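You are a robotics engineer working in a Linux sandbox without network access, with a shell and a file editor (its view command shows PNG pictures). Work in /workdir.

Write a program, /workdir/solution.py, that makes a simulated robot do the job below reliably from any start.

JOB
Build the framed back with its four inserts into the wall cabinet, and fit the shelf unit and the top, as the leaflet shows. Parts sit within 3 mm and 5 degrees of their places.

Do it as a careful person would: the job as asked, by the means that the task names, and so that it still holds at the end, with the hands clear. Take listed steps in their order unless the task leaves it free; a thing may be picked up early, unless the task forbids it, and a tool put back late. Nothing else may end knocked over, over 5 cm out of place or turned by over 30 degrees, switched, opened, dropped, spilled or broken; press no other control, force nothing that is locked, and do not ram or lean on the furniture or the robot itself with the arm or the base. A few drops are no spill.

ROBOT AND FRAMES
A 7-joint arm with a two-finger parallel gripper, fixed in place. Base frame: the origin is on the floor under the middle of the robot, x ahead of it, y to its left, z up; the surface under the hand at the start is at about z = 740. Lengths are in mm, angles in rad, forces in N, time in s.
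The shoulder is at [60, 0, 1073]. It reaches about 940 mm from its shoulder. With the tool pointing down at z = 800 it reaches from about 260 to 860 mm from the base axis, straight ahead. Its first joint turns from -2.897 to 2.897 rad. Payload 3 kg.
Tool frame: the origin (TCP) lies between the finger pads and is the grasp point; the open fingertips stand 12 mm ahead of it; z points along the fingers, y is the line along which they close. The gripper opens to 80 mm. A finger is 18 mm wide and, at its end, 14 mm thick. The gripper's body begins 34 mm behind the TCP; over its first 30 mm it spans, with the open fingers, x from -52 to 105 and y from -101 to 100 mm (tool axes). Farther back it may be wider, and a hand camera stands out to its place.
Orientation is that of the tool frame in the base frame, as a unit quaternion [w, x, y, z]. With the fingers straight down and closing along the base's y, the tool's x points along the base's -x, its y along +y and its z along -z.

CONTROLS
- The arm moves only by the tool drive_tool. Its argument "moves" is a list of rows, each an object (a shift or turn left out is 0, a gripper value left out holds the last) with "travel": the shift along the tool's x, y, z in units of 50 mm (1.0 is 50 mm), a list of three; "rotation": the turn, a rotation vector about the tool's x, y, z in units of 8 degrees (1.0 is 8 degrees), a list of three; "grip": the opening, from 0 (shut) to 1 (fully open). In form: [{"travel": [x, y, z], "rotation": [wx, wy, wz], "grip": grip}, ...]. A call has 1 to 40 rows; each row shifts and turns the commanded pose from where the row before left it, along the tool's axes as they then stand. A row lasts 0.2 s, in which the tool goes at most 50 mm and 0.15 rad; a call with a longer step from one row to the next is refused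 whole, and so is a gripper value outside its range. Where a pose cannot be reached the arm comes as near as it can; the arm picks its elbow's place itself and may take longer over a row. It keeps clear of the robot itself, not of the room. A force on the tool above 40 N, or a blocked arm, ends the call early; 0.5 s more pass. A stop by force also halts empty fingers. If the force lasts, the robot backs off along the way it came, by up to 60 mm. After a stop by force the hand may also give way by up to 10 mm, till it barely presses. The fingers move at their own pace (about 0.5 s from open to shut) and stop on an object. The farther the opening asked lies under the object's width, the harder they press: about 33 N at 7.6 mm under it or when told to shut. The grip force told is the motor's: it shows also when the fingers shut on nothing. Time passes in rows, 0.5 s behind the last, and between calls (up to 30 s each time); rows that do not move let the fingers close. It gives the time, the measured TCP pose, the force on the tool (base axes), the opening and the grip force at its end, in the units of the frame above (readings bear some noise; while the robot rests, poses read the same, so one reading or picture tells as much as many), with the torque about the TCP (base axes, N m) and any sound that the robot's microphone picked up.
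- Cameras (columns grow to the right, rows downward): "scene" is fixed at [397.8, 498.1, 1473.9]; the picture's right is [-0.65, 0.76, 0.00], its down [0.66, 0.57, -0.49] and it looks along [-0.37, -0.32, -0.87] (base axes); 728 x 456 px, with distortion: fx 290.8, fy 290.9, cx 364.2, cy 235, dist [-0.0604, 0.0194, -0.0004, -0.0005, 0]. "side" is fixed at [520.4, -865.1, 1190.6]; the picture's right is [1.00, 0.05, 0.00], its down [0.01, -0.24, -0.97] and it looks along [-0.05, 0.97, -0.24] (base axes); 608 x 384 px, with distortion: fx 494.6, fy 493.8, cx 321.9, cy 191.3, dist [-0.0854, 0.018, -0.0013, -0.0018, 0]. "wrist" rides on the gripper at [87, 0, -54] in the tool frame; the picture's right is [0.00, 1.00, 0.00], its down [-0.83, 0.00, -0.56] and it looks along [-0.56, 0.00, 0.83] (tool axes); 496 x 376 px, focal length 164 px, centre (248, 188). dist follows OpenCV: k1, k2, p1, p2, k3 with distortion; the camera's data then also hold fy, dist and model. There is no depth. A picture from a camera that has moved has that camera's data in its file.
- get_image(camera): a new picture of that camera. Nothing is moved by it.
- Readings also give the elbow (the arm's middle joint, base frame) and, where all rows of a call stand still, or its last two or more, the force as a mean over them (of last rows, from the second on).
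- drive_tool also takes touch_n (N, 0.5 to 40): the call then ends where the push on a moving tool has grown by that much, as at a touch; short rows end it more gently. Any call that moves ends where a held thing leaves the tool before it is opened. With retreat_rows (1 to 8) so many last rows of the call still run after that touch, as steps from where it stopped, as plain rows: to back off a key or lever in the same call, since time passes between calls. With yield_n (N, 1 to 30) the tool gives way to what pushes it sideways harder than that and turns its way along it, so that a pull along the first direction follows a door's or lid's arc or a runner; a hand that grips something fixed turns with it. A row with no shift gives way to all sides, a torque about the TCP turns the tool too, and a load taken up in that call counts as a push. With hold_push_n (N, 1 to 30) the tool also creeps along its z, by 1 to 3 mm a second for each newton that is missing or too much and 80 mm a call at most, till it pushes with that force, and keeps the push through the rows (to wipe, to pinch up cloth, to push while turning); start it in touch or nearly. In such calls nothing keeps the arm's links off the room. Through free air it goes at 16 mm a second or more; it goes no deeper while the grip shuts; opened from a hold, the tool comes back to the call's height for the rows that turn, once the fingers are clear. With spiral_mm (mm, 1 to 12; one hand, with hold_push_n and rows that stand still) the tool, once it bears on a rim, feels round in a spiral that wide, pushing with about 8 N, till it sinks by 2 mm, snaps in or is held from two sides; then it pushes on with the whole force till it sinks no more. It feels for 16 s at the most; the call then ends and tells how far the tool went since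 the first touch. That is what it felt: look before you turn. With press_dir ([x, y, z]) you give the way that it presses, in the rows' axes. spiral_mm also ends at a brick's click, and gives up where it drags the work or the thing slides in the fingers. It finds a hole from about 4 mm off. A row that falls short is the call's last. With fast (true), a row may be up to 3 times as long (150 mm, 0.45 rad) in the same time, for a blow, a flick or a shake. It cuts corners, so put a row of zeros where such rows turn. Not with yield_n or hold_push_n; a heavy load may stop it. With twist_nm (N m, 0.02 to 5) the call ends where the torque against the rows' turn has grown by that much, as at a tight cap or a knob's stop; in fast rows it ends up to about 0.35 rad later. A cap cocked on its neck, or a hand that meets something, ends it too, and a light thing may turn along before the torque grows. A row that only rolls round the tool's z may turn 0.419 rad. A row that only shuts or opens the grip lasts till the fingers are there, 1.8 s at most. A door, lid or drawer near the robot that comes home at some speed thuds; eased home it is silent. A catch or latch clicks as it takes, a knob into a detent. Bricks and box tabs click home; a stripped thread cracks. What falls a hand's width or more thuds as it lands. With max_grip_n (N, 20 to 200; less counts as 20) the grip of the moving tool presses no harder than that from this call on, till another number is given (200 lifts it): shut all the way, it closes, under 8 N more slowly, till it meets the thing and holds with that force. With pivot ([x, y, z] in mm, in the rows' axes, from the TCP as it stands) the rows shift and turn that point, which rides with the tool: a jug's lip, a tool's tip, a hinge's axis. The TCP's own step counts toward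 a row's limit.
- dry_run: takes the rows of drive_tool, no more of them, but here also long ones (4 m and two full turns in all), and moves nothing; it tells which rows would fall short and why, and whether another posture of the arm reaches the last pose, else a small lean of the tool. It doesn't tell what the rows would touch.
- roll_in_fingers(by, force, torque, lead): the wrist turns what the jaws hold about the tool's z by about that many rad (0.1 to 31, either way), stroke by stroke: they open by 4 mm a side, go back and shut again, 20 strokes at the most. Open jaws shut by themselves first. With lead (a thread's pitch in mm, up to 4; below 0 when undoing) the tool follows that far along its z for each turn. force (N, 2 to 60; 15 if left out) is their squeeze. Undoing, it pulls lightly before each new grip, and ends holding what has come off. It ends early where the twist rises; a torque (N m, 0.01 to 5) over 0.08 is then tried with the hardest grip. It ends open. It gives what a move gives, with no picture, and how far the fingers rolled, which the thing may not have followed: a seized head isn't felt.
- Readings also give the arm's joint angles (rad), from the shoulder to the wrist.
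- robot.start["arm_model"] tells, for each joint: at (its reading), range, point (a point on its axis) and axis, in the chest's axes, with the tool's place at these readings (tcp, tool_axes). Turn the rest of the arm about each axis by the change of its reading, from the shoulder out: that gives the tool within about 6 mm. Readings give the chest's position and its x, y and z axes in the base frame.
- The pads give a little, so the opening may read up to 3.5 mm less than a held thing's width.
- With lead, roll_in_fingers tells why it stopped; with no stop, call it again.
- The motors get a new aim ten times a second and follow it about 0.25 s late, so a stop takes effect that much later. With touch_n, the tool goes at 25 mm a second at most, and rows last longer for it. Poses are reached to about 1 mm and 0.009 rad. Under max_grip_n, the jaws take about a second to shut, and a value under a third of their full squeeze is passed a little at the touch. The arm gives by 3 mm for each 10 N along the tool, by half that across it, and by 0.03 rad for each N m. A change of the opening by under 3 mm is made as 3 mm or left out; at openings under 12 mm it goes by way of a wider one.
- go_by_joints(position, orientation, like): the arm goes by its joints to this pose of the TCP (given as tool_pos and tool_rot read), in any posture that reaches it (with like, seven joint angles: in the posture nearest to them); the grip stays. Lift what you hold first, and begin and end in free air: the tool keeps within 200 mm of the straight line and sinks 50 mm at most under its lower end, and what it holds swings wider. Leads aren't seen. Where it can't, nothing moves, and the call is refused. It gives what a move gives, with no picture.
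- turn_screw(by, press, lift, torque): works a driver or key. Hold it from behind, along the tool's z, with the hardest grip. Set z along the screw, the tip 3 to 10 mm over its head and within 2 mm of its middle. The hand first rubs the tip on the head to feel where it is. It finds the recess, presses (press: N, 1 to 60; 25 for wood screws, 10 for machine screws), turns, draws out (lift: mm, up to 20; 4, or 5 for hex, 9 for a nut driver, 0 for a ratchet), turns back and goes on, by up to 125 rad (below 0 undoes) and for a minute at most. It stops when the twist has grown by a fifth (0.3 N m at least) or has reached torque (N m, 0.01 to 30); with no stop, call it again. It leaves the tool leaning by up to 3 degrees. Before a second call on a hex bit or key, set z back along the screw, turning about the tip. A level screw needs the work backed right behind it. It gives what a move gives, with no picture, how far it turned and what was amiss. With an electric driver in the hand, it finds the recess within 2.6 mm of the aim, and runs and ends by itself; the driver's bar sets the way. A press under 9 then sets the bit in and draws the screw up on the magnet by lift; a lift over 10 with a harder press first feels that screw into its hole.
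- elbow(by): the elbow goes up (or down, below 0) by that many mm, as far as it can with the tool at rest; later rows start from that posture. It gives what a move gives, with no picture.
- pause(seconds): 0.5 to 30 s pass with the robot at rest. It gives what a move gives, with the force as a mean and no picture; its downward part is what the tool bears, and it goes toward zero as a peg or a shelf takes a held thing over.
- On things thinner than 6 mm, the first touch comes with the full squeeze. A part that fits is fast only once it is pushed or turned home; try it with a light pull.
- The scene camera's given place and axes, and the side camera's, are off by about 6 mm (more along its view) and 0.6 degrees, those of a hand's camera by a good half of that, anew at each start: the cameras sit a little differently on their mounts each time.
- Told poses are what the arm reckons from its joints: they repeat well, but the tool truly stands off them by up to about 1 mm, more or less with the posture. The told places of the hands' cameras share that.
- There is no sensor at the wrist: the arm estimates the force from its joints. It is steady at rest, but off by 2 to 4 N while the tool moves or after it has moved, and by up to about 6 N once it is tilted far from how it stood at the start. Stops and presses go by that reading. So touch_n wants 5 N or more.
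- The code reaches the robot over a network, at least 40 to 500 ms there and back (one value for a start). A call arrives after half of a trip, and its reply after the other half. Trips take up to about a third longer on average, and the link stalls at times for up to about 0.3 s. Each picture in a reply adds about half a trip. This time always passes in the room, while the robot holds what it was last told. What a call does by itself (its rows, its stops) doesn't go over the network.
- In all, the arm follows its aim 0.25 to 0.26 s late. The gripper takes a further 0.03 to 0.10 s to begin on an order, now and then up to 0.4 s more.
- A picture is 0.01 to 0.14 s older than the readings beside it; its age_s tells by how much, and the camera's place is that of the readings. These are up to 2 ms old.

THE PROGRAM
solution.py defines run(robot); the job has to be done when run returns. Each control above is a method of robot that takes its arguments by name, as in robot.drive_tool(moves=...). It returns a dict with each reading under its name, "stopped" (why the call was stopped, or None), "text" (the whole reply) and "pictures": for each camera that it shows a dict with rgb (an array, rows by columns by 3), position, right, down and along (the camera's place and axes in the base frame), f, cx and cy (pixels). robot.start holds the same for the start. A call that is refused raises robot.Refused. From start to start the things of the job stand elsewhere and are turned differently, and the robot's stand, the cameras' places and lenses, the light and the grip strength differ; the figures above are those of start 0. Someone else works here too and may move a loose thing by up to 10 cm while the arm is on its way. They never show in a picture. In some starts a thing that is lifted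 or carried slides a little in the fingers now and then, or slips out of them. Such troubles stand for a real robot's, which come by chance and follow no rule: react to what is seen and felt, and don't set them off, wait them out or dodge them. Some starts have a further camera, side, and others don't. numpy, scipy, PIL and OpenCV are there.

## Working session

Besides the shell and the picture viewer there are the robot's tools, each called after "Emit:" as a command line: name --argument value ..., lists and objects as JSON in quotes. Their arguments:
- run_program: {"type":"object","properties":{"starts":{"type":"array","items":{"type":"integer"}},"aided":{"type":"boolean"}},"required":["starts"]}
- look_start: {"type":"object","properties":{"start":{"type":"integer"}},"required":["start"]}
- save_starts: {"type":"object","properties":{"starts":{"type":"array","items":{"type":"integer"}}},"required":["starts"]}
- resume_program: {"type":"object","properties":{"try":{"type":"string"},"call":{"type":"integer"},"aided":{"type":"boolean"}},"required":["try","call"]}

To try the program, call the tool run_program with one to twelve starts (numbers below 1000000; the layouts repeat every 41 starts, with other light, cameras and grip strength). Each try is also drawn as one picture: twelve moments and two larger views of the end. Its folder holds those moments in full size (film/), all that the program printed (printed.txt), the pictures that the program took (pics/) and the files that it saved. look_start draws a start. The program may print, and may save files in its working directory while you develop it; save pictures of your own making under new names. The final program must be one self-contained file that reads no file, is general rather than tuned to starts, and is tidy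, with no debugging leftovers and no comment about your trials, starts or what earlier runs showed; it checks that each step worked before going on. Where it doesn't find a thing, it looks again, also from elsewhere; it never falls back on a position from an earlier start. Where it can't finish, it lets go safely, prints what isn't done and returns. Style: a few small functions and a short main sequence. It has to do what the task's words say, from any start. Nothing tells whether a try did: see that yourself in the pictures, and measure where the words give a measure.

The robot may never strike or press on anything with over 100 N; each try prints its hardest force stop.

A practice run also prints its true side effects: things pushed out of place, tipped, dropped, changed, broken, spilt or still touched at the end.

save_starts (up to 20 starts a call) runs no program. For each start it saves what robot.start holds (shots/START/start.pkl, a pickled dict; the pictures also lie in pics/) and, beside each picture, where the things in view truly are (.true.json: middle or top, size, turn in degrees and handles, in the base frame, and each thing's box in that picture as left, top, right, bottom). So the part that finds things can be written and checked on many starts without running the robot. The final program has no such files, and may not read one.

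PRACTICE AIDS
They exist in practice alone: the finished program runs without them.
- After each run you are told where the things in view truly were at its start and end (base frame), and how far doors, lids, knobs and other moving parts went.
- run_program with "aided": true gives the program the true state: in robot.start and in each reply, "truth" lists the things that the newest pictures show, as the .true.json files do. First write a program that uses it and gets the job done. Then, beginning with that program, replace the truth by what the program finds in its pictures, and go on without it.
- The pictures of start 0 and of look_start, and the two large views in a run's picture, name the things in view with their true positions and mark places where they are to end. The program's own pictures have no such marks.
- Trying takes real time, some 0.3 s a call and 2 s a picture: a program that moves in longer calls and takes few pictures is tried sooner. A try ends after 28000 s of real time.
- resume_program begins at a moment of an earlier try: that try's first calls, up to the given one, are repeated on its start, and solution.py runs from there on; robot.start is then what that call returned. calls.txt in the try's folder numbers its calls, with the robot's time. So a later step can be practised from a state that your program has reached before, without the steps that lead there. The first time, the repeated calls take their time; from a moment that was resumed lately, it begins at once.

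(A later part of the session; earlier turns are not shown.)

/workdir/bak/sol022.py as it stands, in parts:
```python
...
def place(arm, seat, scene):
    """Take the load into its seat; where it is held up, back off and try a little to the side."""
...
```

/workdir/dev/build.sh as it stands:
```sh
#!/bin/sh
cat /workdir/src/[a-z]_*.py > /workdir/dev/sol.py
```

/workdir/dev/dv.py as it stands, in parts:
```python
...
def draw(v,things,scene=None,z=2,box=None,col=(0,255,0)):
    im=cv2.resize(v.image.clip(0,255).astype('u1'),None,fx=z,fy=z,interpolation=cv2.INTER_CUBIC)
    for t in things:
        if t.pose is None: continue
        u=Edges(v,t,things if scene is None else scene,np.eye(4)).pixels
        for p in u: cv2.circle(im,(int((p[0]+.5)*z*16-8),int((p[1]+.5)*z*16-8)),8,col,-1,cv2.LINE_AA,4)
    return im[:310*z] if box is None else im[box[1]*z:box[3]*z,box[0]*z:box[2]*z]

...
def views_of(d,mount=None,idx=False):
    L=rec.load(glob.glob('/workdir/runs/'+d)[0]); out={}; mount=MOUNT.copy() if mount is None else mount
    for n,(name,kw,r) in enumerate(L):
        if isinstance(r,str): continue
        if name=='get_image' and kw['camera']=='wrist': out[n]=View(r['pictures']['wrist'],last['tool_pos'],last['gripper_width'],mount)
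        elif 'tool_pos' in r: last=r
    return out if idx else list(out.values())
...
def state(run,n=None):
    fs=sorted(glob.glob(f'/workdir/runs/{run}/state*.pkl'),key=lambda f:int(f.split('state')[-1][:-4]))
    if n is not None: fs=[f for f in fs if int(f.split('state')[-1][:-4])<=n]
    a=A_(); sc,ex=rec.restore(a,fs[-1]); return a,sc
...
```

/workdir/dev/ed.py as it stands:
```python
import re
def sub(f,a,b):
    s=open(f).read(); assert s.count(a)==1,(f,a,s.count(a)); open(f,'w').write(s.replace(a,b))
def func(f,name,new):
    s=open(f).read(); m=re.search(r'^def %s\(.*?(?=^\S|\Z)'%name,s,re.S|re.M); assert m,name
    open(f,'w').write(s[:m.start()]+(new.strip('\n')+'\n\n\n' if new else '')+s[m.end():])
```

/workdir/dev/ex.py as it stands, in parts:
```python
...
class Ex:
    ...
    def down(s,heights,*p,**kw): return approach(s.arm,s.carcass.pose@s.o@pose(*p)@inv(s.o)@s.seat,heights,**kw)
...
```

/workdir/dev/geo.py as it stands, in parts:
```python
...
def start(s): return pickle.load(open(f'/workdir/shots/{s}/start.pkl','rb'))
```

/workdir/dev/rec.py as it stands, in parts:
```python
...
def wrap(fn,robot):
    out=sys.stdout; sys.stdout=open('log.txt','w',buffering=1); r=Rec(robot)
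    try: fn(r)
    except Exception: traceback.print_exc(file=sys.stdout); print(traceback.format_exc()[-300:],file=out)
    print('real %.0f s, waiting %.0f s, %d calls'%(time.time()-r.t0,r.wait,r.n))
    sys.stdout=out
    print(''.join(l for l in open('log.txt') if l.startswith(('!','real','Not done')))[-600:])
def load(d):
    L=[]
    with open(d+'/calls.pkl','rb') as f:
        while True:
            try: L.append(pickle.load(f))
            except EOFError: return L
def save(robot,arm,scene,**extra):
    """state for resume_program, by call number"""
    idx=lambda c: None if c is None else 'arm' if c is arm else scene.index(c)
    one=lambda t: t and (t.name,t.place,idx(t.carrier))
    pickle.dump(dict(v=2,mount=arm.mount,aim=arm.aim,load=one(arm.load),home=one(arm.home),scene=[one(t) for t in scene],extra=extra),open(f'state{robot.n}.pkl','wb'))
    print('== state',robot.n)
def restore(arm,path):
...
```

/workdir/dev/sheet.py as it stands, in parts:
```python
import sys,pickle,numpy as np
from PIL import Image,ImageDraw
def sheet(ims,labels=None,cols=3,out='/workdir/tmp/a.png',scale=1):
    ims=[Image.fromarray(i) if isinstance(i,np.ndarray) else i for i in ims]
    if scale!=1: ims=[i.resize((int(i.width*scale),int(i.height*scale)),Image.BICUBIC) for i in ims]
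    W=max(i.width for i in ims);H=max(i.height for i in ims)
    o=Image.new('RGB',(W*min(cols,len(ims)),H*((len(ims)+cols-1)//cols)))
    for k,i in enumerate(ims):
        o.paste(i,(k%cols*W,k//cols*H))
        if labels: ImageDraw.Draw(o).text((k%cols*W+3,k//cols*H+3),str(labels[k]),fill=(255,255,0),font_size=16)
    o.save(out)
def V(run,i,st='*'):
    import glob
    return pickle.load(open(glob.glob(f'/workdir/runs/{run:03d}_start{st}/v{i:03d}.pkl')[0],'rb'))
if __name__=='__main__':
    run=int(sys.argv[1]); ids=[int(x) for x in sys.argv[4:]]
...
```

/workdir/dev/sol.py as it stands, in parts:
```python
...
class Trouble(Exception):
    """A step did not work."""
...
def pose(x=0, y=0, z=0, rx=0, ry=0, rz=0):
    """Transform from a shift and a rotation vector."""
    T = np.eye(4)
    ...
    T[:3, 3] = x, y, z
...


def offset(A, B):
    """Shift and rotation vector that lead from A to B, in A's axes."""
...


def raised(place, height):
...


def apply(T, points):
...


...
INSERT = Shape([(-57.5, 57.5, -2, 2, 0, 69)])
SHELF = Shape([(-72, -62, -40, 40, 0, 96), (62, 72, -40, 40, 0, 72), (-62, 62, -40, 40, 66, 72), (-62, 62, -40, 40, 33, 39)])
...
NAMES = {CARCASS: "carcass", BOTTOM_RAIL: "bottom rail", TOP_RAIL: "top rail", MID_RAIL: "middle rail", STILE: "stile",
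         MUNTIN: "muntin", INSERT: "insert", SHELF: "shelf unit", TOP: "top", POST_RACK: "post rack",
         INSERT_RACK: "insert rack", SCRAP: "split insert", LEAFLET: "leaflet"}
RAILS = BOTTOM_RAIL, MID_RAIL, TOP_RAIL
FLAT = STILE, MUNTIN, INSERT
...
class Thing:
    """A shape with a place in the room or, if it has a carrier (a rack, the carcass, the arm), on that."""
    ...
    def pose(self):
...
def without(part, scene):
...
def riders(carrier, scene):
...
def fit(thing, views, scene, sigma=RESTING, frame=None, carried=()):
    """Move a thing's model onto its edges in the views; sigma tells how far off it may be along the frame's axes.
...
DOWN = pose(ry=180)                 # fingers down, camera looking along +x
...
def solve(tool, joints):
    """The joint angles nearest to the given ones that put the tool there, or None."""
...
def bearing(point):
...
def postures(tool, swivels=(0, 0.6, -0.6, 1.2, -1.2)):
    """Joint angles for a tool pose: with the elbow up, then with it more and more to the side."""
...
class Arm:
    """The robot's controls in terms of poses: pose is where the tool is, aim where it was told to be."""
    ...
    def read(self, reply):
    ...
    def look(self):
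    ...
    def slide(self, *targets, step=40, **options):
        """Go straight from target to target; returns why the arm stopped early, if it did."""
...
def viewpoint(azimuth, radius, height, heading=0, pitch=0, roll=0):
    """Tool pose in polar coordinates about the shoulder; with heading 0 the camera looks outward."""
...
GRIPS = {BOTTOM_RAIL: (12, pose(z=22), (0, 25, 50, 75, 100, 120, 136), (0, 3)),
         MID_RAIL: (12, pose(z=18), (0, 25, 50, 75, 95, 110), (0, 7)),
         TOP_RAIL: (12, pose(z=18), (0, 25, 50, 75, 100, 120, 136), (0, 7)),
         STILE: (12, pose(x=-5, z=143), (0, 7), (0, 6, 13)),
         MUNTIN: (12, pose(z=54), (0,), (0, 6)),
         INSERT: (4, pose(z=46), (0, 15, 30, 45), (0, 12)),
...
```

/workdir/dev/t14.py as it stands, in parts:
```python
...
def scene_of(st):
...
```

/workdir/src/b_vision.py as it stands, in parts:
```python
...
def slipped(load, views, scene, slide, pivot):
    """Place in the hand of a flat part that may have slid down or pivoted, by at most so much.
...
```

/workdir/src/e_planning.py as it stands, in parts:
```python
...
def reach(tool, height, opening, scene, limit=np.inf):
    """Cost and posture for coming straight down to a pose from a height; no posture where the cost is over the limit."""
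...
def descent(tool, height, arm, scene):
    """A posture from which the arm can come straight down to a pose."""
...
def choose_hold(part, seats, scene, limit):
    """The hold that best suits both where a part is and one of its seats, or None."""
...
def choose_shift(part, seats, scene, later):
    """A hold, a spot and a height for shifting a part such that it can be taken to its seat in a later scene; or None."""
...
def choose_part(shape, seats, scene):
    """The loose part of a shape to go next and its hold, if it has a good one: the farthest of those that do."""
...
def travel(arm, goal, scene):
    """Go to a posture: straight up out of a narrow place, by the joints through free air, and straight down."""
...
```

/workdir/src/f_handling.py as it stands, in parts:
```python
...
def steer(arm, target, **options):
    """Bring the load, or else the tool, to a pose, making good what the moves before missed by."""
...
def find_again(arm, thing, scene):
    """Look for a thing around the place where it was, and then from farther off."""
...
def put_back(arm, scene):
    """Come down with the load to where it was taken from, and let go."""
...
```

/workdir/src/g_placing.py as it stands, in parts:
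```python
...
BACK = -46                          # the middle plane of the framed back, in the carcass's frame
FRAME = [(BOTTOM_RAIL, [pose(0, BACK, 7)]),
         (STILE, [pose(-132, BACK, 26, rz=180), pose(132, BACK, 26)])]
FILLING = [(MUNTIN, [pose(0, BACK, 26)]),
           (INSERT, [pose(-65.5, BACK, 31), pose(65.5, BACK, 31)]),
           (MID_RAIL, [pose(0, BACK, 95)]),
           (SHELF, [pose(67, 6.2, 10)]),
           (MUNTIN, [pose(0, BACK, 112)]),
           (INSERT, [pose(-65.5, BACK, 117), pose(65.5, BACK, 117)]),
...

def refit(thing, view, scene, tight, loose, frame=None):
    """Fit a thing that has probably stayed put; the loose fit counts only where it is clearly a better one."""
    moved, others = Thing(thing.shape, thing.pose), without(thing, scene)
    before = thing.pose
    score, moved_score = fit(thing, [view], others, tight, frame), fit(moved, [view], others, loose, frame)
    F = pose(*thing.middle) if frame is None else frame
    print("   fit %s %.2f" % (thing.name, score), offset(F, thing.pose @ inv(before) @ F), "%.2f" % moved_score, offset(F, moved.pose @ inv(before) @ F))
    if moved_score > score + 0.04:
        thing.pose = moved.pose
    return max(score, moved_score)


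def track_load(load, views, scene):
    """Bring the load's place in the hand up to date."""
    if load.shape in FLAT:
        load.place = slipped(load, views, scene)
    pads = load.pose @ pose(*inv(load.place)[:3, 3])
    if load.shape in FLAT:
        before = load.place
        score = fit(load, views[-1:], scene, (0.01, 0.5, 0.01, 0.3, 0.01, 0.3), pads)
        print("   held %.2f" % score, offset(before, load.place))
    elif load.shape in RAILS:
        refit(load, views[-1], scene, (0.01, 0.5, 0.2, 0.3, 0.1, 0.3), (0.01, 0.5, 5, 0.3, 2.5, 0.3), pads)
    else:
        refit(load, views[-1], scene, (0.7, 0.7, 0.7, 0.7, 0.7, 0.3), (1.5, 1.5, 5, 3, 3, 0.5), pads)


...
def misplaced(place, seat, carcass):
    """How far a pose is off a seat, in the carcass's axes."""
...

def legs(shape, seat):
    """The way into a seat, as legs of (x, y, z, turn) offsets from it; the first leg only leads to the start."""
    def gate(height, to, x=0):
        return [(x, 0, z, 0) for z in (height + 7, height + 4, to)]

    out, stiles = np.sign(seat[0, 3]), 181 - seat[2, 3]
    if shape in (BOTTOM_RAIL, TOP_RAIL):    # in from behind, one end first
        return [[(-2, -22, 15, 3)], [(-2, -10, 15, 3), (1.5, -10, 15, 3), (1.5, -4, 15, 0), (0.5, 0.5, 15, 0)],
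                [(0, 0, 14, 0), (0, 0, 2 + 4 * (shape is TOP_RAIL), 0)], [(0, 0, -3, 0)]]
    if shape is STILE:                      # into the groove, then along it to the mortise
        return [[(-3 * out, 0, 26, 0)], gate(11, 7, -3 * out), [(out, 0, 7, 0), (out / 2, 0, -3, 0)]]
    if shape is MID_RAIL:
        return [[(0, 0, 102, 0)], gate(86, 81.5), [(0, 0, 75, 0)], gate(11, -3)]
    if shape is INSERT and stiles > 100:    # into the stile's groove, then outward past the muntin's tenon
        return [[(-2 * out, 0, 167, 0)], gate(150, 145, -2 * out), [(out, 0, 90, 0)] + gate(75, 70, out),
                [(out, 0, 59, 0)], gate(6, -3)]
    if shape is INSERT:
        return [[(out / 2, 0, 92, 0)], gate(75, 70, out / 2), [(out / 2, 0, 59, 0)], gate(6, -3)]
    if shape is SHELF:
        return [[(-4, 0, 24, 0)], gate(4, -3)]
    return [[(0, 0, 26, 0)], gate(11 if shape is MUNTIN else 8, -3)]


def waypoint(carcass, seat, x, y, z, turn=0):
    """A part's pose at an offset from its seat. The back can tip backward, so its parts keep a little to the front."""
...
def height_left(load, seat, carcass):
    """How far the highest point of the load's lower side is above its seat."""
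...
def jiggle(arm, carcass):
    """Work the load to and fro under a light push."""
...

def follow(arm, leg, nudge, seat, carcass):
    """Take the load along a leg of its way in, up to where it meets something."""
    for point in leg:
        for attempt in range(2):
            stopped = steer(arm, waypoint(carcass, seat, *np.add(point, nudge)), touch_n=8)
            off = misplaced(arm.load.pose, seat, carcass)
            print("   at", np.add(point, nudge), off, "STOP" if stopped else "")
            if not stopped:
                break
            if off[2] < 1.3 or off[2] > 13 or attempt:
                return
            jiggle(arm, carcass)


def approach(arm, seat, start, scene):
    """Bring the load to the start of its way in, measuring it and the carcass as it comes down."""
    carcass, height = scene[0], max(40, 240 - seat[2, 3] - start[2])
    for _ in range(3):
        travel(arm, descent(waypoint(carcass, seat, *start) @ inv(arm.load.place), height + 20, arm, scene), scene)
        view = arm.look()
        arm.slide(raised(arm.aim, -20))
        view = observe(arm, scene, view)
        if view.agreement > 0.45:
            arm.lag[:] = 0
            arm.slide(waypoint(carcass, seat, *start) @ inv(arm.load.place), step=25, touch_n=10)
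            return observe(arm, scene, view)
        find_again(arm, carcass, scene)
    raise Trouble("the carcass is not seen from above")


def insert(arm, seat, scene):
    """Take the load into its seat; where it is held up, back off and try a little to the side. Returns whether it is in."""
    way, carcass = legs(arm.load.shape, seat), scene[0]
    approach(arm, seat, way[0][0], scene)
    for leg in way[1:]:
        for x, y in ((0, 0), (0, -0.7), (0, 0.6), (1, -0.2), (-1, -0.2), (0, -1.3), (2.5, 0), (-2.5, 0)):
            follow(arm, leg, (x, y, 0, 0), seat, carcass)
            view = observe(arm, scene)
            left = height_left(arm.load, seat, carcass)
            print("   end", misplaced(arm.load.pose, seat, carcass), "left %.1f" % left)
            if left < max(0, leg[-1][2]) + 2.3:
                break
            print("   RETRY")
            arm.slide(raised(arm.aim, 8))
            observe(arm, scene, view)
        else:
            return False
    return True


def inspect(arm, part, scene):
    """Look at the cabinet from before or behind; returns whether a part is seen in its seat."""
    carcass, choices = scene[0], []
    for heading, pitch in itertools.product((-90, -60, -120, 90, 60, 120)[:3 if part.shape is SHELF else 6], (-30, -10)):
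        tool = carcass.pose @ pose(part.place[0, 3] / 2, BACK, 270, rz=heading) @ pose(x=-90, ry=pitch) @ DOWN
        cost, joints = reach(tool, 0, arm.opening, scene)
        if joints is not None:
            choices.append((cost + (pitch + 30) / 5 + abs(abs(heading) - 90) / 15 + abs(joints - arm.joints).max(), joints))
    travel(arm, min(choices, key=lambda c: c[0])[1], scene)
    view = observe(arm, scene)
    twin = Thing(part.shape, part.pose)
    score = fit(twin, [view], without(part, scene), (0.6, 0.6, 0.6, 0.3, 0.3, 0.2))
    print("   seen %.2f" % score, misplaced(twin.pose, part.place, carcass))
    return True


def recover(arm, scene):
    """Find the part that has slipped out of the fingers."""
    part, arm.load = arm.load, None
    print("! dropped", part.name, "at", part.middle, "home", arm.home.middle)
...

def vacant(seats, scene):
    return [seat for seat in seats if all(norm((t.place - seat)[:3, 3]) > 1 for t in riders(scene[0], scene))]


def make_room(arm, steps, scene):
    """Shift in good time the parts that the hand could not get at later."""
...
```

View /workdir/tmp/a.png

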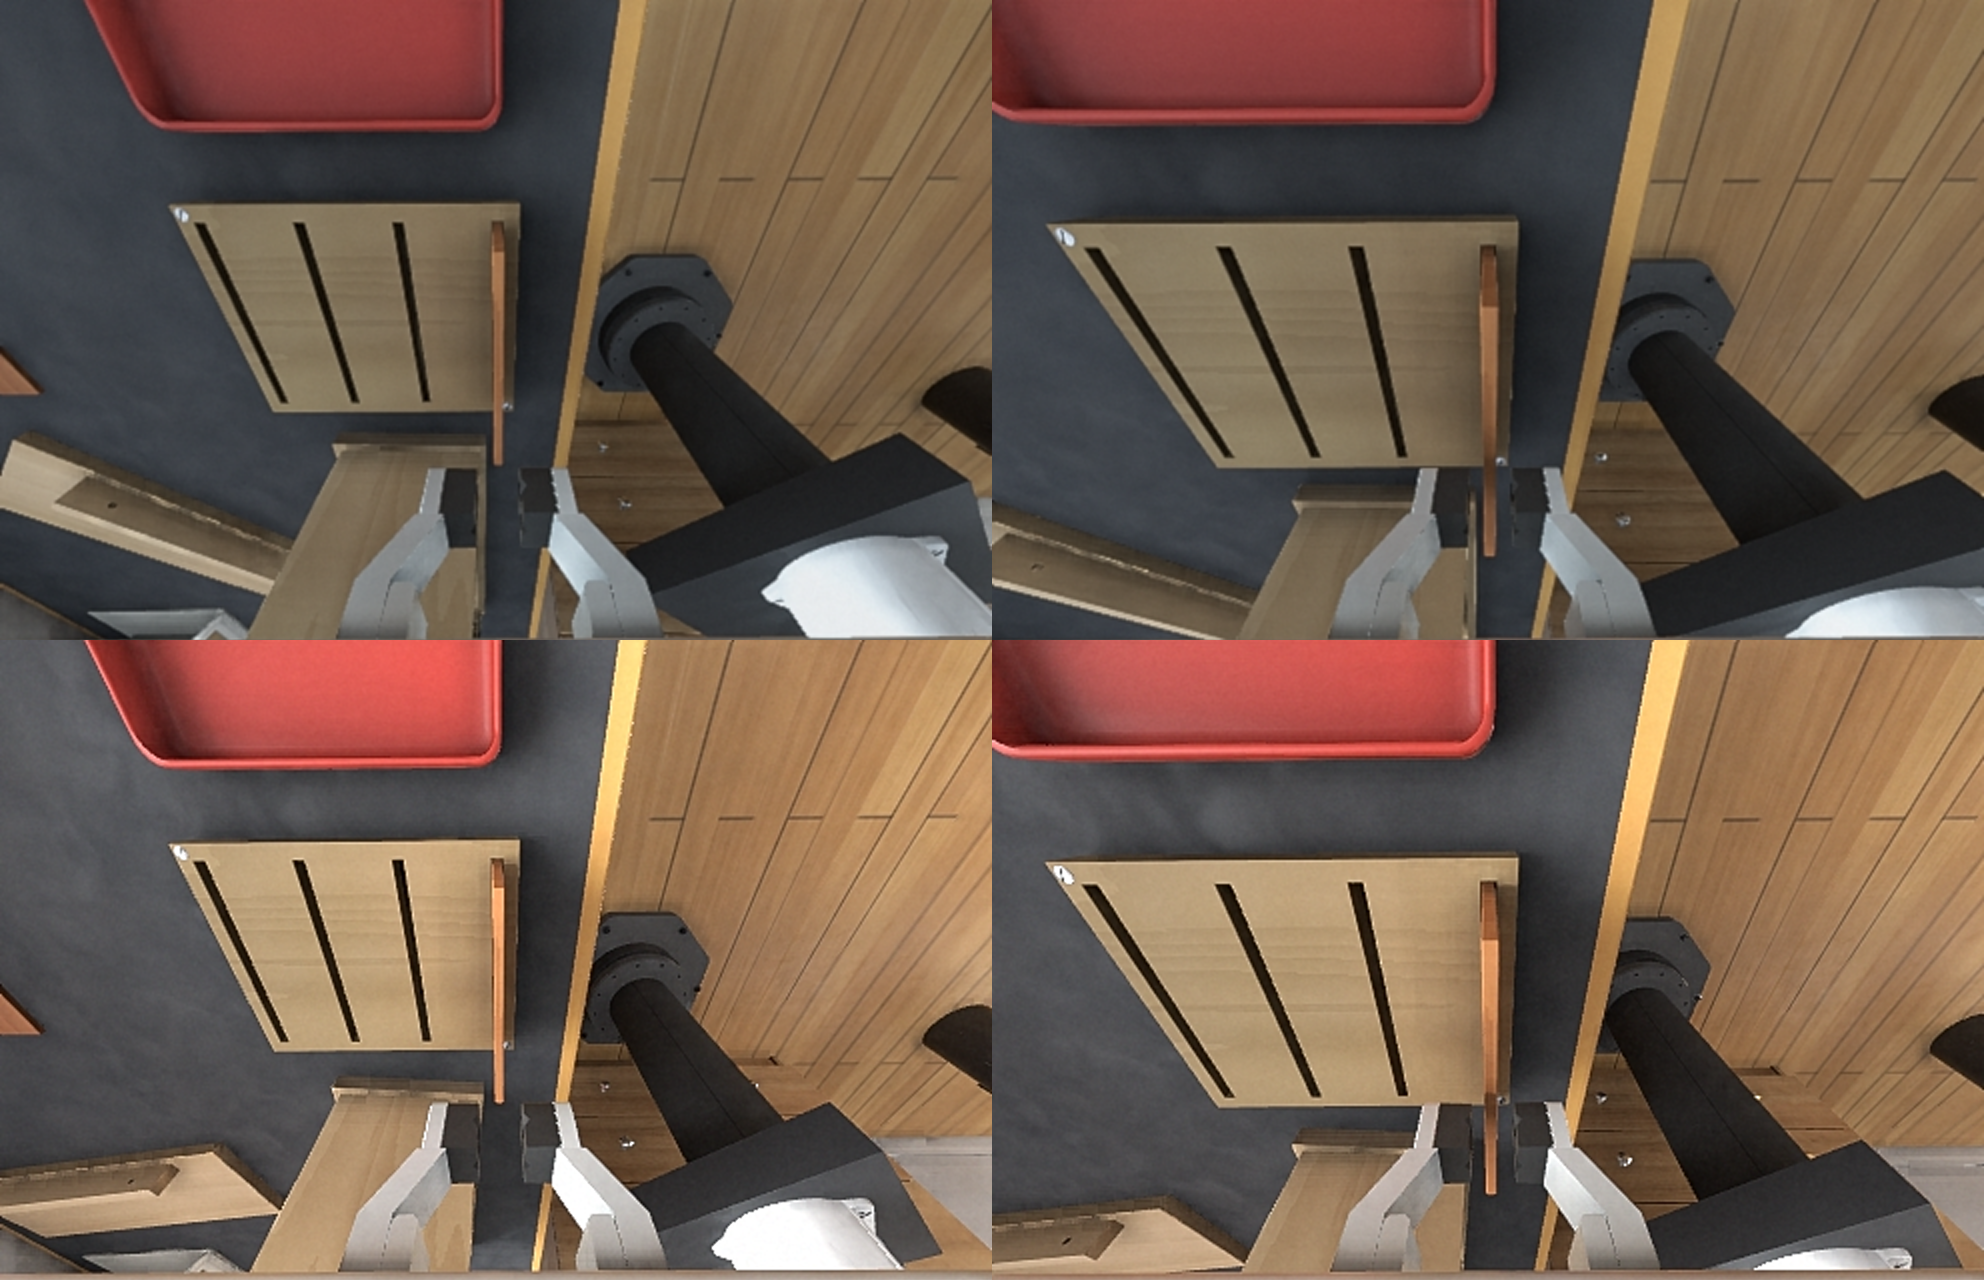

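```bash
cd /workdir; cat > /tmp/p2.py <<'E'
import sys; sys.path.insert(0,'/workdir/dev')
from ed import *
G='/workdir/src/g_placing.py'
func(G,'track_load','''
def track_load(load, view, scene):
    """Bring the load's place in the hand up to date."""
    pads = load.pose @ pose(*inv(load.place)[:3, 3])
    if load.shape in FLAT:
        before = load.place
        score = fit(load, [view], scene, (0.01, 0.5, 0.01, 0.3, 0.01, 0.3), pads)
        print("   held %.2f" % score, offset(before, load.place))
    elif load.shape in RAILS:
        refit(load, view, scene, (0.01, 0.5, 0.2, 0.3, 0.1, 0.3), (0.01, 0.5, 5, 0.3, 2.5, 0.3), pads)
    else:
        refit(load, view, scene, (0.7, 0.7, 0.7, 0.7, 0.7, 0.3), (1.5, 1.5, 5, 3, 3, 0.5), pads)
''')
func(G,'observe','''
def observe(arm, scene, *earlier, slide=0, pivot=0):
    """Take a picture and bring the load and the carcass up to date; a flat load may have slid or pivoted by so much."""
    view = arm.look()
    if arm.load:
        if pivot and arm.load.shape in FLAT:
            arm.load.place = slipped(arm.load, [*earlier, view], scene, slide, pivot)
        track_load(arm.load, view, scene)
    screens = scene + [arm.load] * bool(arm.load)
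    view.agreement = refit(scene[0], view, screens, (0.6, 0.6, 0.4, 0.01, 0.01, 0.15), (3, 3, 0.6, 0.01, 0.01, 1))
    return view
''')
func(G,'approach','''
def approach(arm, seat, start, scene):
    """Bring the load to the start of its way in, measuring it and the carcass as it comes down."""
    carcass, height = scene[0], max(40, 240 - seat[2, 3] - start[2])
    for _ in range(3):
        travel(arm, descent(waypoint(carcass, seat, *start) @ inv(arm.load.place), height + 20, arm, scene), scene)
        view = arm.look()
        arm.slide(raised(arm.aim, -20))
        view = observe(arm, scene, view, slide=26, pivot=12)
        if view.agreement > 0.45:
            arm.lag[:] = 0
            arm.slide(waypoint(carcass, seat, *start) @ inv(arm.load.place), step=25, touch_n=10)
            return observe(arm, scene, view, slide=10, pivot=5)
        find_again(arm, carcass, scene)
    raise Trouble("the carcass is not seen from above")
''')
func(G,'follow','''
def follow(arm, leg, nudge, seat, carcass):
    """Take the load along a leg of its way in, up to where it meets something; returns whether it felt resistance."""
    for point in leg:
        for attempt in range(2):
            stopped = steer(arm, waypoint(carcass, seat, *np.add(point, nudge)), touch_n=8)
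            off = misplaced(arm.load.pose, seat, carcass)
            print("   at", np.add(point, nudge), off, "STOP" if stopped else "")
            if not stopped:
                break
            if off[2] < 1.3 or off[2] > 13 or attempt:
                return True
            jiggle(arm, carcass)
    return off[2] > point[2] + 0.7
''')
func(G,'insert','''
def insert(arm, seat, scene):
    """Take the load into its seat; where it is held up, back off and try a little to the side. Returns whether it is in."""
    way, carcass = legs(arm.load.shape, seat), scene[0]
    approach(arm, seat, way[0][0], scene)
    for leg in way[1:]:
        *_, (x, _, goal, _) = leg
        for nudge in NUDGES:
            resisted = follow(arm, leg, (*nudge, 0, 0), seat, carcass)
            observe(arm, scene, slide=0.5, pivot=7 * (resisted and arm.load.shape is INSERT and goal > 0))
            left = height_left(arm.load, seat, carcass)
            print("   end", misplaced(arm.load.pose, seat, carcass), "left %.1f" % left)
            if left < max(0, goal) + 2.3:
                break
            print("   RETRY")
            arm.slide(raised(arm.aim, 8))
            leg = gate(left, goal, x)
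        else:
            return False
    return True
''')
sub(G,'''def legs(shape, seat):
    """The way into a seat, as legs of (x, y, z, turn) offsets from it; the first leg only leads to the start."""
    def gate(height, to, x=0):
        return [(x, 0, z, 0) for z in (height + 7, height + 4, to)]

''','''def gate(height, to, x=0):
    """A leg past a narrow place at a height, with two halts before it for the arm to settle."""
    return [(x, 0, z, 0) for z in (height + 7, height + 4, to)]


def legs(shape, seat):
    """The way into a seat, as legs of (x, y, z, turn) offsets from it; the first leg only leads to the start."""
''')
sub(G,'''

def refit(''','''NUDGES = (0, 0), (0, -0.9), (0, 0.7), (1, -0.4), (-1, -0.4), (0, -1.7), (2.5, 0), (-2.5, 0)


def refit(''')
E
python /tmp/p2.py; dev/build.sh; sed -n 1,20p src/g_placing.py
```

```text
# ---------------------------------------------------------------- fitting in

BACK = -46                          # the middle plane of the framed back, in the carcass's frame
FRAME = [(BOTTOM_RAIL, [pose(0, BACK, 7)]),
         (STILE, [pose(-132, BACK, 26, rz=180), pose(132, BACK, 26)])]
FILLING = [(MUNTIN, [pose(0, BACK, 26)]),
           (INSERT, [pose(-65.5, BACK, 31), pose(65.5, BACK, 31)]),
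           (MID_RAIL, [pose(0, BACK, 95)]),
           (SHELF, [pose(67, 6.2, 10)]),
           (MUNTIN, [pose(0, BACK, 112)]),
           (INSERT, [pose(-65.5, BACK, 117), pose(65.5, BACK, 117)]),
           (TOP_RAIL, [pose(0, BACK, 181)]),
           (TOP, [pose(0, 0, 205)])]
NUDGES = (0, 0), (0, -0.9), (0, 0.7), (1, -0.4), (-1, -0.4), (0, -1.7), (2.5, 0), (-2.5, 0)


def refit(thing, view, scene, tight, loose, frame=None):
    """Fit a thing that has probably stayed put; the loose fit counts only where it is clearly a better one."""
    moved, others = Thing(thing.shape, thing.pose), without(thing, scene)
    before = thing.pose
```

```bash
cd /workdir; cat > dev/t32.py <<'E'
from dv import *
import re
ims=[]
for run in sys.argv[1:]:
    txt=open(f'/workdir/runs/{run}/log.txt').read(); a,_=state(run); vs=views_of(run,a.mount,True)
    ns=[int(x) for x in re.findall(r'== state (\d+)',txt)]
    for n0,n1 in zip(ns,ns[1:]):
        _,s0=state(run,n0); _,sc=state(run,n1)
        R0,R1=riders(s0[0],s0),riders(sc[0],sc)
        new=[t for t in R1 if all(norm((t.place-u.place)[:3,3])>1 for u in R0)]
        if not new: continue
        part=new[0]; v=vs[max(i for i in vs if i<=n1)]; others=without(part,sc); out=f'{run} {part.name:12s}'
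        frame=sc[0].pose@pose(*apply(part.place,part.shape.middle))
        for dz in (0,6,31):
            tw=Thing(part.shape,raised(part.pose,-dz)); s=fit(tw,[v],others,(0.6,0.5,0.5,0.2,0.2,0.2),frame)
            t2=Thing(part.shape,raised(part.pose,-dz+12)); s2=fit(t2,[v],others,(0.6,0.5,12,0.2,1,0.2),frame)
            out+=f' | {s:.2f} {s2:.2f} {offset(part.pose,t2.pose)[[2,4]]}'
        print(out)
        if part.shape is INSERT and run.startswith('023'): ims.append(draw(v,[part],sc,z=2))
sheet(ims,None,2)
E
python dev/t32.py 023_start60 022_start3 022_start17
```

```text
023_start60 bottom rail  | 0.90 0.69 [39.68 -0.18] | 0.49 0.90 [-0.37 -0.28] | 0.00 0.90 [-0.47 -0.27]
023_start60 stile        | 0.60 0.58 [2.47 0.01] | 0.50 0.58 [ 2.4  -0.03] | 0.36 0.59 [-0.11 -0.05]
023_start60 stile        | 0.53 0.54 [ 2.49 -0.08] | 0.40 0.53 [ 2.47 -0.06] | 0.35 0.54 [ 2.44 -0.09]
023_start60 muntin       | 0.67 0.67 [0.16 0.07] | 0.58 0.70 [3.59 0.03] | 0.36 0.57 [-18.36  -0.08]
023_start60 insert       | 0.47 0.28 [ 3.8  -0.31] | 0.03 0.28 [ 3.76 -0.31] | 0.02 0.47 [-0.41  0.14]
023_start60 insert       | 0.20 0.50 [ 5.85 -0.38] | 0.08 0.49 [ 5.85 -0.43] | 0.01 0.31 [ 2.07 -0.74]
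023_start60 middle rail  | 0.88 0.88 [-0.21 -0.03] | 0.20 0.88 [-0.21 -0.03] | 0.18 0.88 [-0.22 -0.03]
023_start60 shelf unit   | 0.89 0.90 [-0.27 -0.07] | 0.46 0.90 [-0.27 -0.07] | 0.20 0.90 [-0.29 -0.08]
023_start60 muntin       | 0.73 0.70 [1.9  0.17] | 0.59 0.70 [1.94 0.2 ] | 0.34 0.70 [1.87 0.22]
023_start60 insert       | 0.10 0.61 [ 8.39 -0.16] | 0.05 0.04 [-23.02   0.15] | 0.04 0.06 [-49.16   0.29]
022_start3 bottom rail  | 0.90 0.64 [40.67 -0.18] | 0.44 0.90 [ 0.14 -0.07] | 0.00 0.90 [ 0.09 -0.08]
022_start3 stile        | 0.64 0.65 [2.78 0.05] | 0.48 0.65 [2.76 0.1 ] | 0.37 0.66 [2.77 0.12]
022_start3 stile        | 0.60 0.56 [3.36 0.48] | 0.57 0.57 [3.24 0.14] | 0.44 0.55 [3.42 0.71]
022_start3 muntin       | 0.76 0.76 [0.46 0.06] | 0.59 0.76 [0.45 0.06] | 0.33 0.76 [0.41 0.07]
022_start3 insert       | 0.32 0.21 [ 2.09 -0.12] | 0.19 0.37 [ 0.27 -0.99] | 0.04 0.43 [-1.94  0.83]
022_start3 insert       | 0.44 0.35 [0.07 0.01] | 0.12 0.34 [ 0.04 -0.08] | 0.03 0.45 [-0.5  0.5]
022_start3 middle rail  | 0.89 0.89 [-0.06  0.11] | 0.69 0.89 [-0.06  0.11] | 0.17 0.89 [-0.06  0.1 ]
022_start3 shelf unit   | 0.92 0.92 [-0.54 -0.09] | 0.49 0.92 [-0.55 -0.1 ] | 0.25 0.92 [-0.58 -0.11]
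022_start3 muntin       | 0.78 0.76 [-0.07 -0.11] | 0.62 0.76 [-0.04 -0.12] | 0.37 0.76 [-0.09 -0.11]
022_start3 insert       | 0.47 0.03 [-20.52  -0.15] | 0.05 0.03 [-21.29  -0.13] | 0.03 0.47 [0.93 0.11]
022_start3 insert       | 0.36 0.24 [-13.66   0.04] | 0.17 0.15 [-14.56  -0.08] | 0.02 0.44 [-1.46 -0.51]
022_start3 top rail     | 0.63 0.63 [ 0.4 -0.1] | 0.16 0.63 [ 0.38 -0.1 ] | 0.53 0.63 [ 0.41 -0.1 ]
022_start17 bottom rail  | 0.87 0.62 [39.17  0.02] | 0.44 0.87 [-0.77  0.04] | 0.00 0.87 [-0.88  0.04]
022_start17 stile        | 0.83 0.37 [12.18  0.68] | 0.76 0.83 [-0.21  0.08] | 0.33 0.67 [-42.85  -0.  ]
022_start17 stile        | 0.47 0.48 [13.26  0.98] | 0.41 0.43 [12.92  0.44] | 0.36 0.38 [-4.21  0.09]
022_start17 muntin       | 0.59 0.59 [-0.19 -0.07] | 0.50 0.59 [-0.22 -0.04] | 0.29 0.59 [-0.36 -0.07]
022_start17 insert       | 0.56 0.40 [-0.4   0.52] | 0.06 0.46 [-0.54  0.42] | 0.02 0.56 [-1.17 -0.17]
022_start17 insert       | 0.42 0.40 [6.5  0.68] | 0.18 0.38 [5.38 0.14] | 0.03 0.31 [5.22 0.2 ]
022_start17 middle rail  | 0.87 0.88 [-0.58 -0.11] | 0.27 0.88 [-0.58 -0.12] | 0.20 0.88 [-0.59 -0.11]
022_start17 shelf unit   | 0.82 0.81 [ 0.14 -0.03] | 0.45 0.82 [ 0.07 -0.1 ] | 0.18 0.82 [ 0.05 -0.11]
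022_start17 muntin       | 0.67 0.62 [11.98 -0.34] | 0.60 0.62 [11.98 -0.34] | 0.48 0.67 [-0.28  0.02]
022_start17 insert       | 0.37 0.01 [-7.57 -0.09] | 0.02 0.00 [-7.56  0.06] | 0.01 0.37 [-0.29  0.26]
022_start17 insert       | 0.62 0.06 [-21.98  -0.11] | 0.17 0.06 [-22.44  -0.16] | 0.09 0.60 [ 0.58 -0.33]
022_start17 top rail     | 0.63 0.63 [ 0.43 -0.03] | 0.01 0.63 [ 0.41 -0.04] | 0.49 0.63 [ 0.39 -0.04]
```

View /workdir/tmp/a.png

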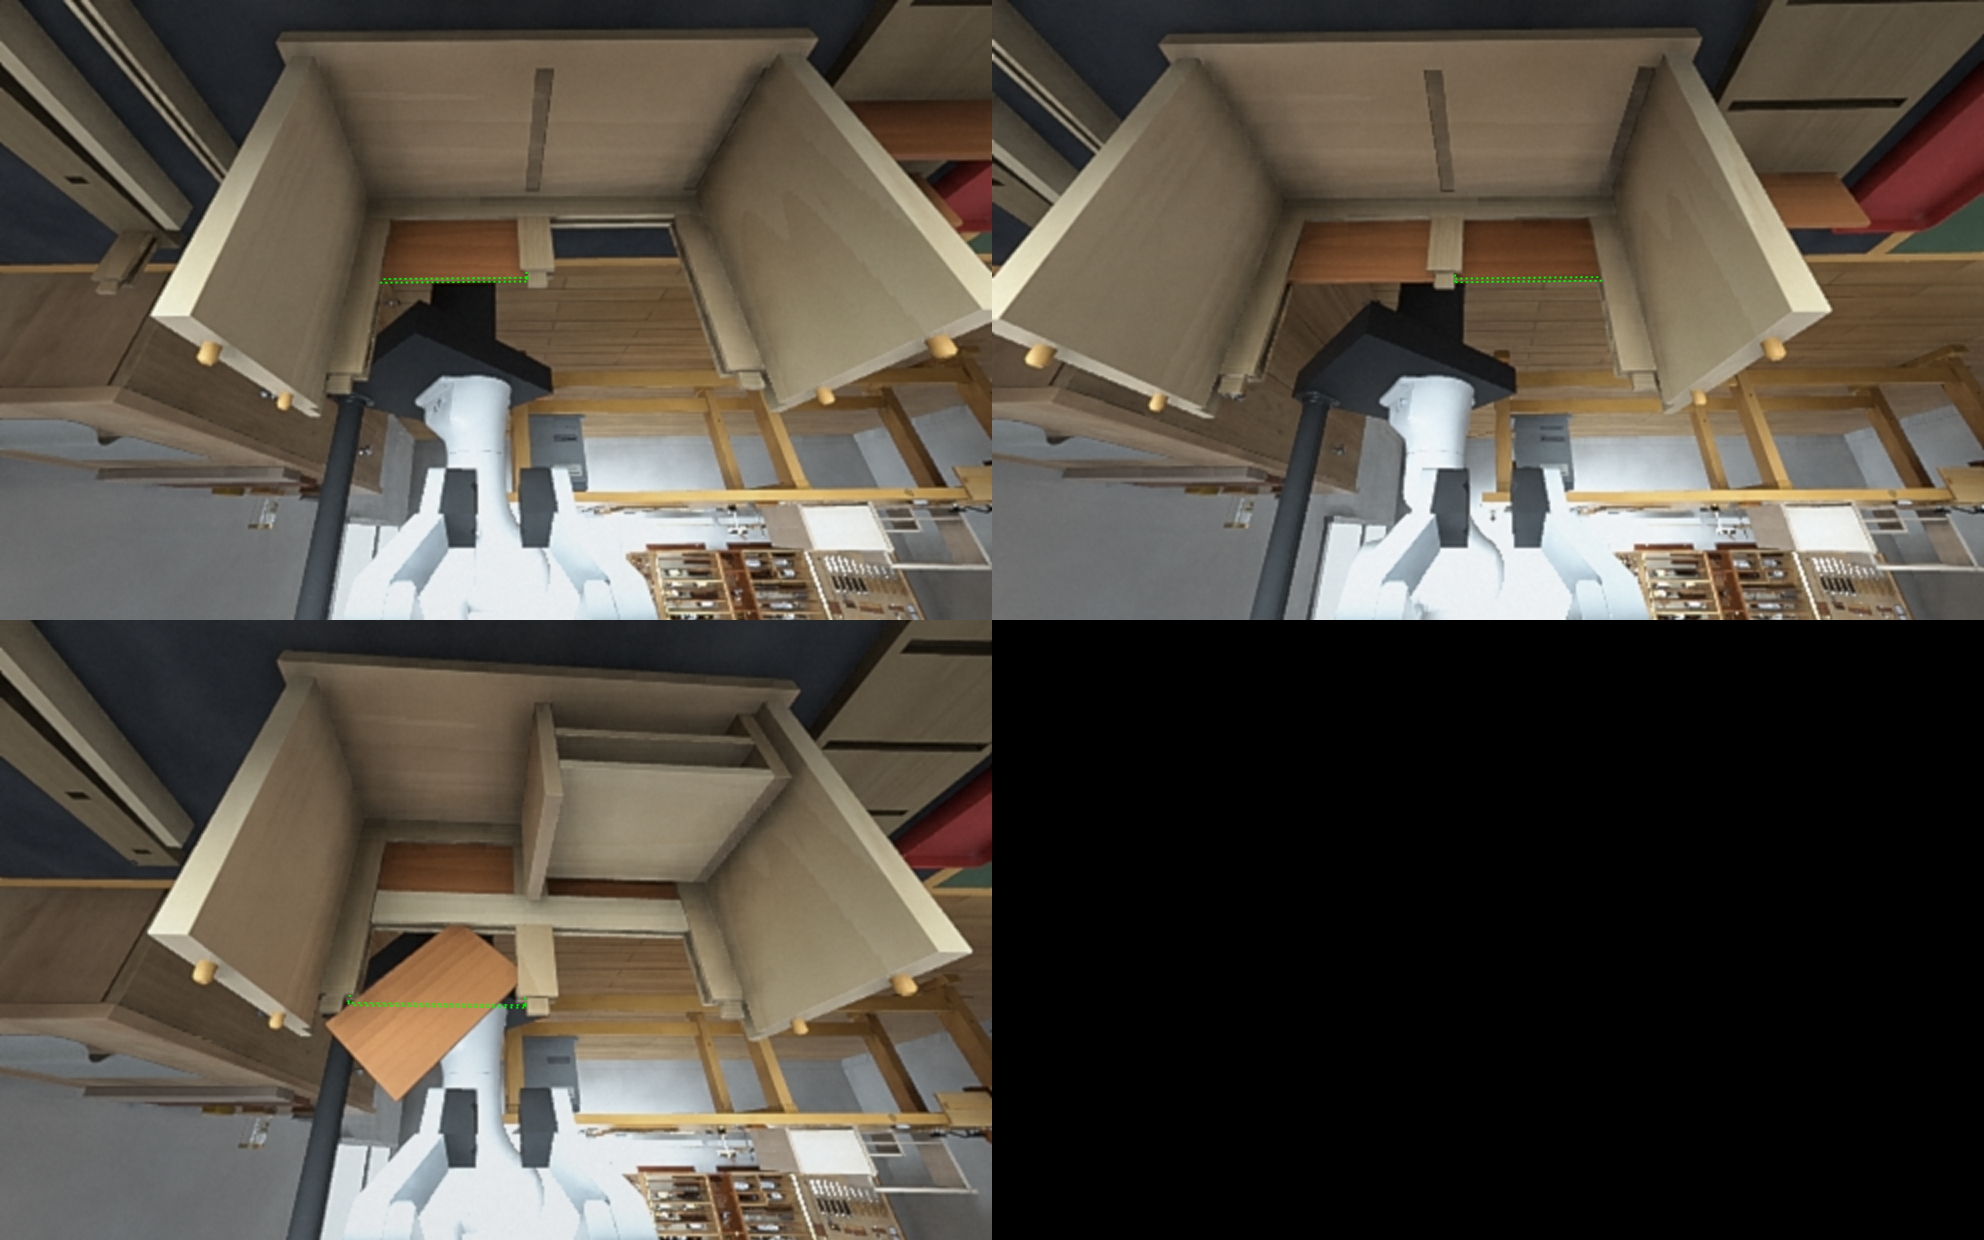

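```bash
cd /workdir; cat > /tmp/p3.py <<'E'
import sys; sys.path.insert(0,'/workdir/dev')
from ed import *
G='/workdir/src/g_placing.py'
func(G,'inspect','''
def inspect(arm, part, scene):
    """Look at the cabinet from before or behind, from up to four places; returns whether a part is seen in its seat."""
    carcass, choices = scene[0], []
    for heading, pitch in itertools.product((-90, -60, -120, 90, 60, 120)[:3 if part.shape is SHELF else 6], (-30, -10)):
        tool = carcass.pose @ pose(part.place[0, 3] / 2, BACK, 270, rz=heading) @ pose(x=-90, ry=pitch) @ DOWN
        cost, joints = reach(tool, 0, arm.opening, scene)
        if joints is not None:
            choices.append((cost + (pitch + 30) / 5 + abs(abs(heading) - 90) / 15 + abs(joints - arm.joints).max(), joints))
    for _, joints in sorted(choices, key=lambda choice: choice[0])[:4]:
        with contextlib.suppress(Unreachable):
            travel(arm, joints, scene)
            view, twin = observe(arm, scene), Thing(part.shape, part.pose)
            score = fit(twin, [view], without(part, scene), (0.6, 0.6, 0.6, 0.3, 0.3, 0.2))
            print("   seen %.2f" % score, misplaced(twin.pose, part.place, carcass))
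            if score > (0.2 if part.shape is INSERT else 0.4) and norm(twin.middle - part.middle) < 3:
                return True
    return False
''')
s=open(G).read()
i=s.index('def vacant(')
open(G,'w').write(s[:i])
open('/workdir/src/h_main.py','w').write('''# ---------------------------------------------------------------- the job

'''+s[i:].rstrip('\n')+'''


def build(arm, steps, scene):
    for shape, seats in steps:
        while free := vacant(seats, scene):
            install(arm, shape, free, scene)


def give_up(arm, scene, trouble):
    """Put down what the hand holds, lift the hand clear and tell what is left to do."""
    with contextlib.suppress(Trouble, arm.robot.Refused):
        if arm.load:
            put_back(arm, scene)
        arm.slide(raised(arm.pose, 60), step=15)
    left = [NAMES[shape] for shape, seats in FRAME + FILLING for _ in (vacant(seats, scene) if scene else seats)]
    print(f"Not done, as {trouble}. Still to fit: {', '.join(left) or 'nothing'}.")


def run(robot):
    arm, scene = Arm(robot), []
    try:
        survey(arm, scene)
        build(arm, FRAME, scene)
        make_room(arm, FILLING, scene)
        build(arm, FILLING, scene)
    except (Trouble, robot.Refused) as trouble:
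        give_up(arm, scene, trouble)
''')
E
python /tmp/p3.py; dev/build.sh; cat > solution.py <<'E'
import sys; sys.path.insert(0,'/workdir/dev')
import rec, sol
RESUME=None
def main(robot):
    install,survey,state=sol.install,sol.survey,[]
    def logged(arm,shape,seats,scene):
        rec.save(robot,arm,scene); print('STEP',len(sol.riders(scene[0],scene)),sol.NAMES[shape]); install(arm,shape,seats,scene)
    def begin(arm,scene):
        state[:]=arm,scene
        if RESUME: scene[:]=rec.restore(arm,RESUME)[0]
        else: survey(arm,scene)
    sol.install,sol.survey=logged,begin
    try: sol.run(robot); rec.save(robot,*state); print('! end')
    finally: sol.install,sol.survey=install,survey
def run(robot): rec.wrap(main,robot)
E
cp solution.py dev/wrapper.py
cat > dev/brief.sh <<'E'
#!/bin/sh
# one line per step
for r in "$@"; do echo "== $r"; awk '
/^STEP/ {if(l)print l; l=$2" "$3}
/^   hold/ {match($0,/[0-9.]+ \[/); l=l" c"substr($0,RSTART,RLENGTH-2)}
/^   shift/ {l=l" SHIFT "$2}
/RETRY/ {l=l" R"h}
/^   end/ {h=$NF}
/STOP/ {split($0,a,"["); split(a[3],b," "); if(b[3]+0>1.3) l=l" s"int(b[3])}
/^   slip/ {if($NF+0>=0.08) {x=$0; gsub(/ +/," ",x); l=l x}}
/^   travel/ {if($2<22) l=l" T"$2}
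/^   seen/ {l=l" | "$2}
/^!|^Not done|Traceback|REFUSED/ {x=$0; gsub(/  +/," ",x); l=l" "x}
END {print l}' /workdir/runs/$r/log.txt; done
E
cat > dev/t33.py <<'E'
# offline: travel routes along the planned build
from t14 import *
class FA:
    load=None; opening=17
    def swing(s,q): s.joints=q
    def slide(s,T,**k): s.joints=solve(T,s.joints)
for st in map(int,sys.argv[1:]):
    if not os.path.exists(f'/workdir/tmp/scene{st}.pkl'): continue
    scene=scene_of(st); arm=FA(); arm.joints=next(postures(viewpoint(bearing(scene[0].middle),500,400))); res=[]; t0=time.time()
    import t14; t14.out=''
    def go(q):
        f=io.StringIO()
        with contextlib.redirect_stdout(f):
            try: travel(arm,q,scene)
            except Unreachable: arm.joints=q
        w=f.getvalue().split(); res.append(w[1] if w[2]!='None' else 'XX')
    for sh,seats in FRAME+FILLING:
      for _ in seats:
        fr=vacant(seats,scene)
        if len(riders(scene[0],scene))==3: make_room(None,FILLING,scene)
        part,h=choose_part(sh,fr,scene); o=without(part,scene); seat=fr[0]
        if not h and not part.carrier and (p:=choose_shift(part,fr,o,o)): part.pose=p[1]; part,h=choose_part(sh,fr,scene)
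        h=h or choose_hold(part,fr,o,28)
        if h:
            seat=h.seat; arm.opening=h.opening; go(h.joints)
            scene.remove(part); arm.load=part; part.place=inv(h.grasp); arm.opening=GRIPS[sh][0]
            start=legs(sh,seat)[0][0]; go(descent(waypoint(scene[0],seat,*start)@h.grasp,max(40,240-seat[2,3]-start[2])+20,arm,scene)); arm.load=None; scene.append(part)
        part.carrier,part.place=scene[0],seat
        arm.joints=next(postures(viewpoint(bearing(scene[0].middle),420,400)))
    print(st,' '.join(res),'%.0fs'%(time.time()-t0),flush=True)
E
(python dev/t33.py 0 1 2 3 4 5 6 7 8 9 10 11 12 14 15 16 17 > tmp/a.txt 2>&1 &) ; python dev/t33.py 18 19 20 21 22 23 24 25 26 29 30 31 32 34 36 38 39; cat tmp/a.txt
```

```text
18 35 35 40 36 40 40 40 40 40 30 40 36 35 35 40 40 40 40 33 30 33 40 40 40 40 35 14s
20 40 37 40 22 40 40 40 37 33 38 38 39 34 34 40 36 40 40 31 40 40 30 36 36 40 15 14s
21 36 35 40 XX 40 30 40 40 35 40 35 40 36 36 40 38 40 40 35 40 33 40 31 31 40 35 17s
22 40 15 40 19 40 40 40 40 29 40 33 40 35 36 40 28 40 40 40 40 40 28 35 35 40 36 15s
23 40 35 40 14 40 40 40 40 40 40 40 30 40 40 40 35 40 40 40 40 40 40 40 40 40 38 20s
24 37 37 40 40 40 32 40 40 38 38 40 28 32 32 40 40 40 40 40 40 40 40 40 40 40 40 23s
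25 31 34 40 XX 40 28 40 40 40 40 40 29 40 40 40 40 40 40 40 40 27 37 40 40 40 39 11s
26 31 31 40 XX 40 40 40 40 28 32 31 40 40 29 40 40 40 40 28 40 31 39 33 33 40 38 16s
29 40 40 40 31 40 40 40 40 36 34 34 40 40 40 27 31 40 40 40 40 40 40 40 40 40 18 12s
30 30 36 40 29 40 27 40 40 30 40 35 40 40 32 40 40 40 40 36 40 40 40 35 33 35 35 34s
31 32 28 40 30 40 40 40 40 26 40 25 23 35 35 40 40 40 40 33 40 29 35 37 37 40 30 21s
32 40 33 40 36 40 38 40 40 40 40 40 40 33 35 40 40 40 40 40 40 40 28 35 35 40 40 14s
34 32 33 40 25 40 40 40 40 30 29 40 40 40 40 36 26 40 40 40 35 40 40 26 35 35 35 10s
36 39 39 40 40 40 40 40 40 29 40 40 31 36 36 36 36 40 40 40 40 36 40 35 35 27 23 25s
38 35 32 40 XX 40 40 40 40 40 40 40 40 40 40 36 36 40 40 40 40 40 36 38 40 35 35 15s
39 36 30 40 21 40 40 40 39 37 30 36 40 30 30 36 36 40 40 40 40 33 38 40 32 40 34 25s
0 32 34 40 15 40 40 40 40 40 40 40 38 33 33 40 39 40 40 40 39 40 39 40 40 40 40 14s
1 37 34 40 22 40 33 40 40 29 31 40 40 39 40 40 40 40 40 40 40 40 33 40 40 40 40 13s
2 40 34 40 34 40 40 40 37 40 30 40 40 31 35 40 40 40 40 28 40 39 40 35 35 40 40 26s
3 40 38 40 12 40 40 40 40 40 40 40 40 33 36 40 35 40 40 32 40 40 40 32 32 40 40 14s
4 40 40 40 31 40 40 40 40 40 40 40 37 29 32 40 40 40 40 31 33 32 40 39 39 40 38 28s
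5 35 35 40 34 40 32 40 40 40 37 36 36 31 31 40 40 40 40 26 29 40 40 33 35 40 40 30s
6 33 34 40 33 40 40 40 40 36 40 40 40 36 36 40 40 40 40 32 40 32 40 31 31 40 XX 18s
7 31 40 40 XX 40 40 40 40 33 40 40 32 40 31 40 32 40 40 37 40 31 37 33 33 40 40 21s
8 27 35 40 18 40 29 40 40 30 35 32 33 36 36 40 27 40 40 40 40 40 38 40 40 40 40 21s
9 40 XX 40 27 40 40 40 40 40 40 40 33 31 31 40 40 40 40 40 40 40 40 40 40 40 40 13s
10 32 32 40 XX 40 27 40 40 40 40 30 26 40 40 40 40 40 40 40 40 27 27 40 40 40 40 18s
11 33 33 40 40 40 33 40 40 40 40 34 27 40 40 40 40 40 40 40 39 29 40 39 39 40 32 14s
12 29 37 40 26 40 27 40 40 40 40 40 40 40 40 34 29 40 40 40 39 35 35 36 36 40 32 12s
14 40 30 40 33 40 40 40 40 40 29 31 27 40 40 40 40 40 40 40 29 33 40 31 31 34 24 15s
15 32 34 40 XX 40 40 40 40 33 35 40 30 40 40 31 31 40 40 40 40 28 39 30 26 40 40 26s
```

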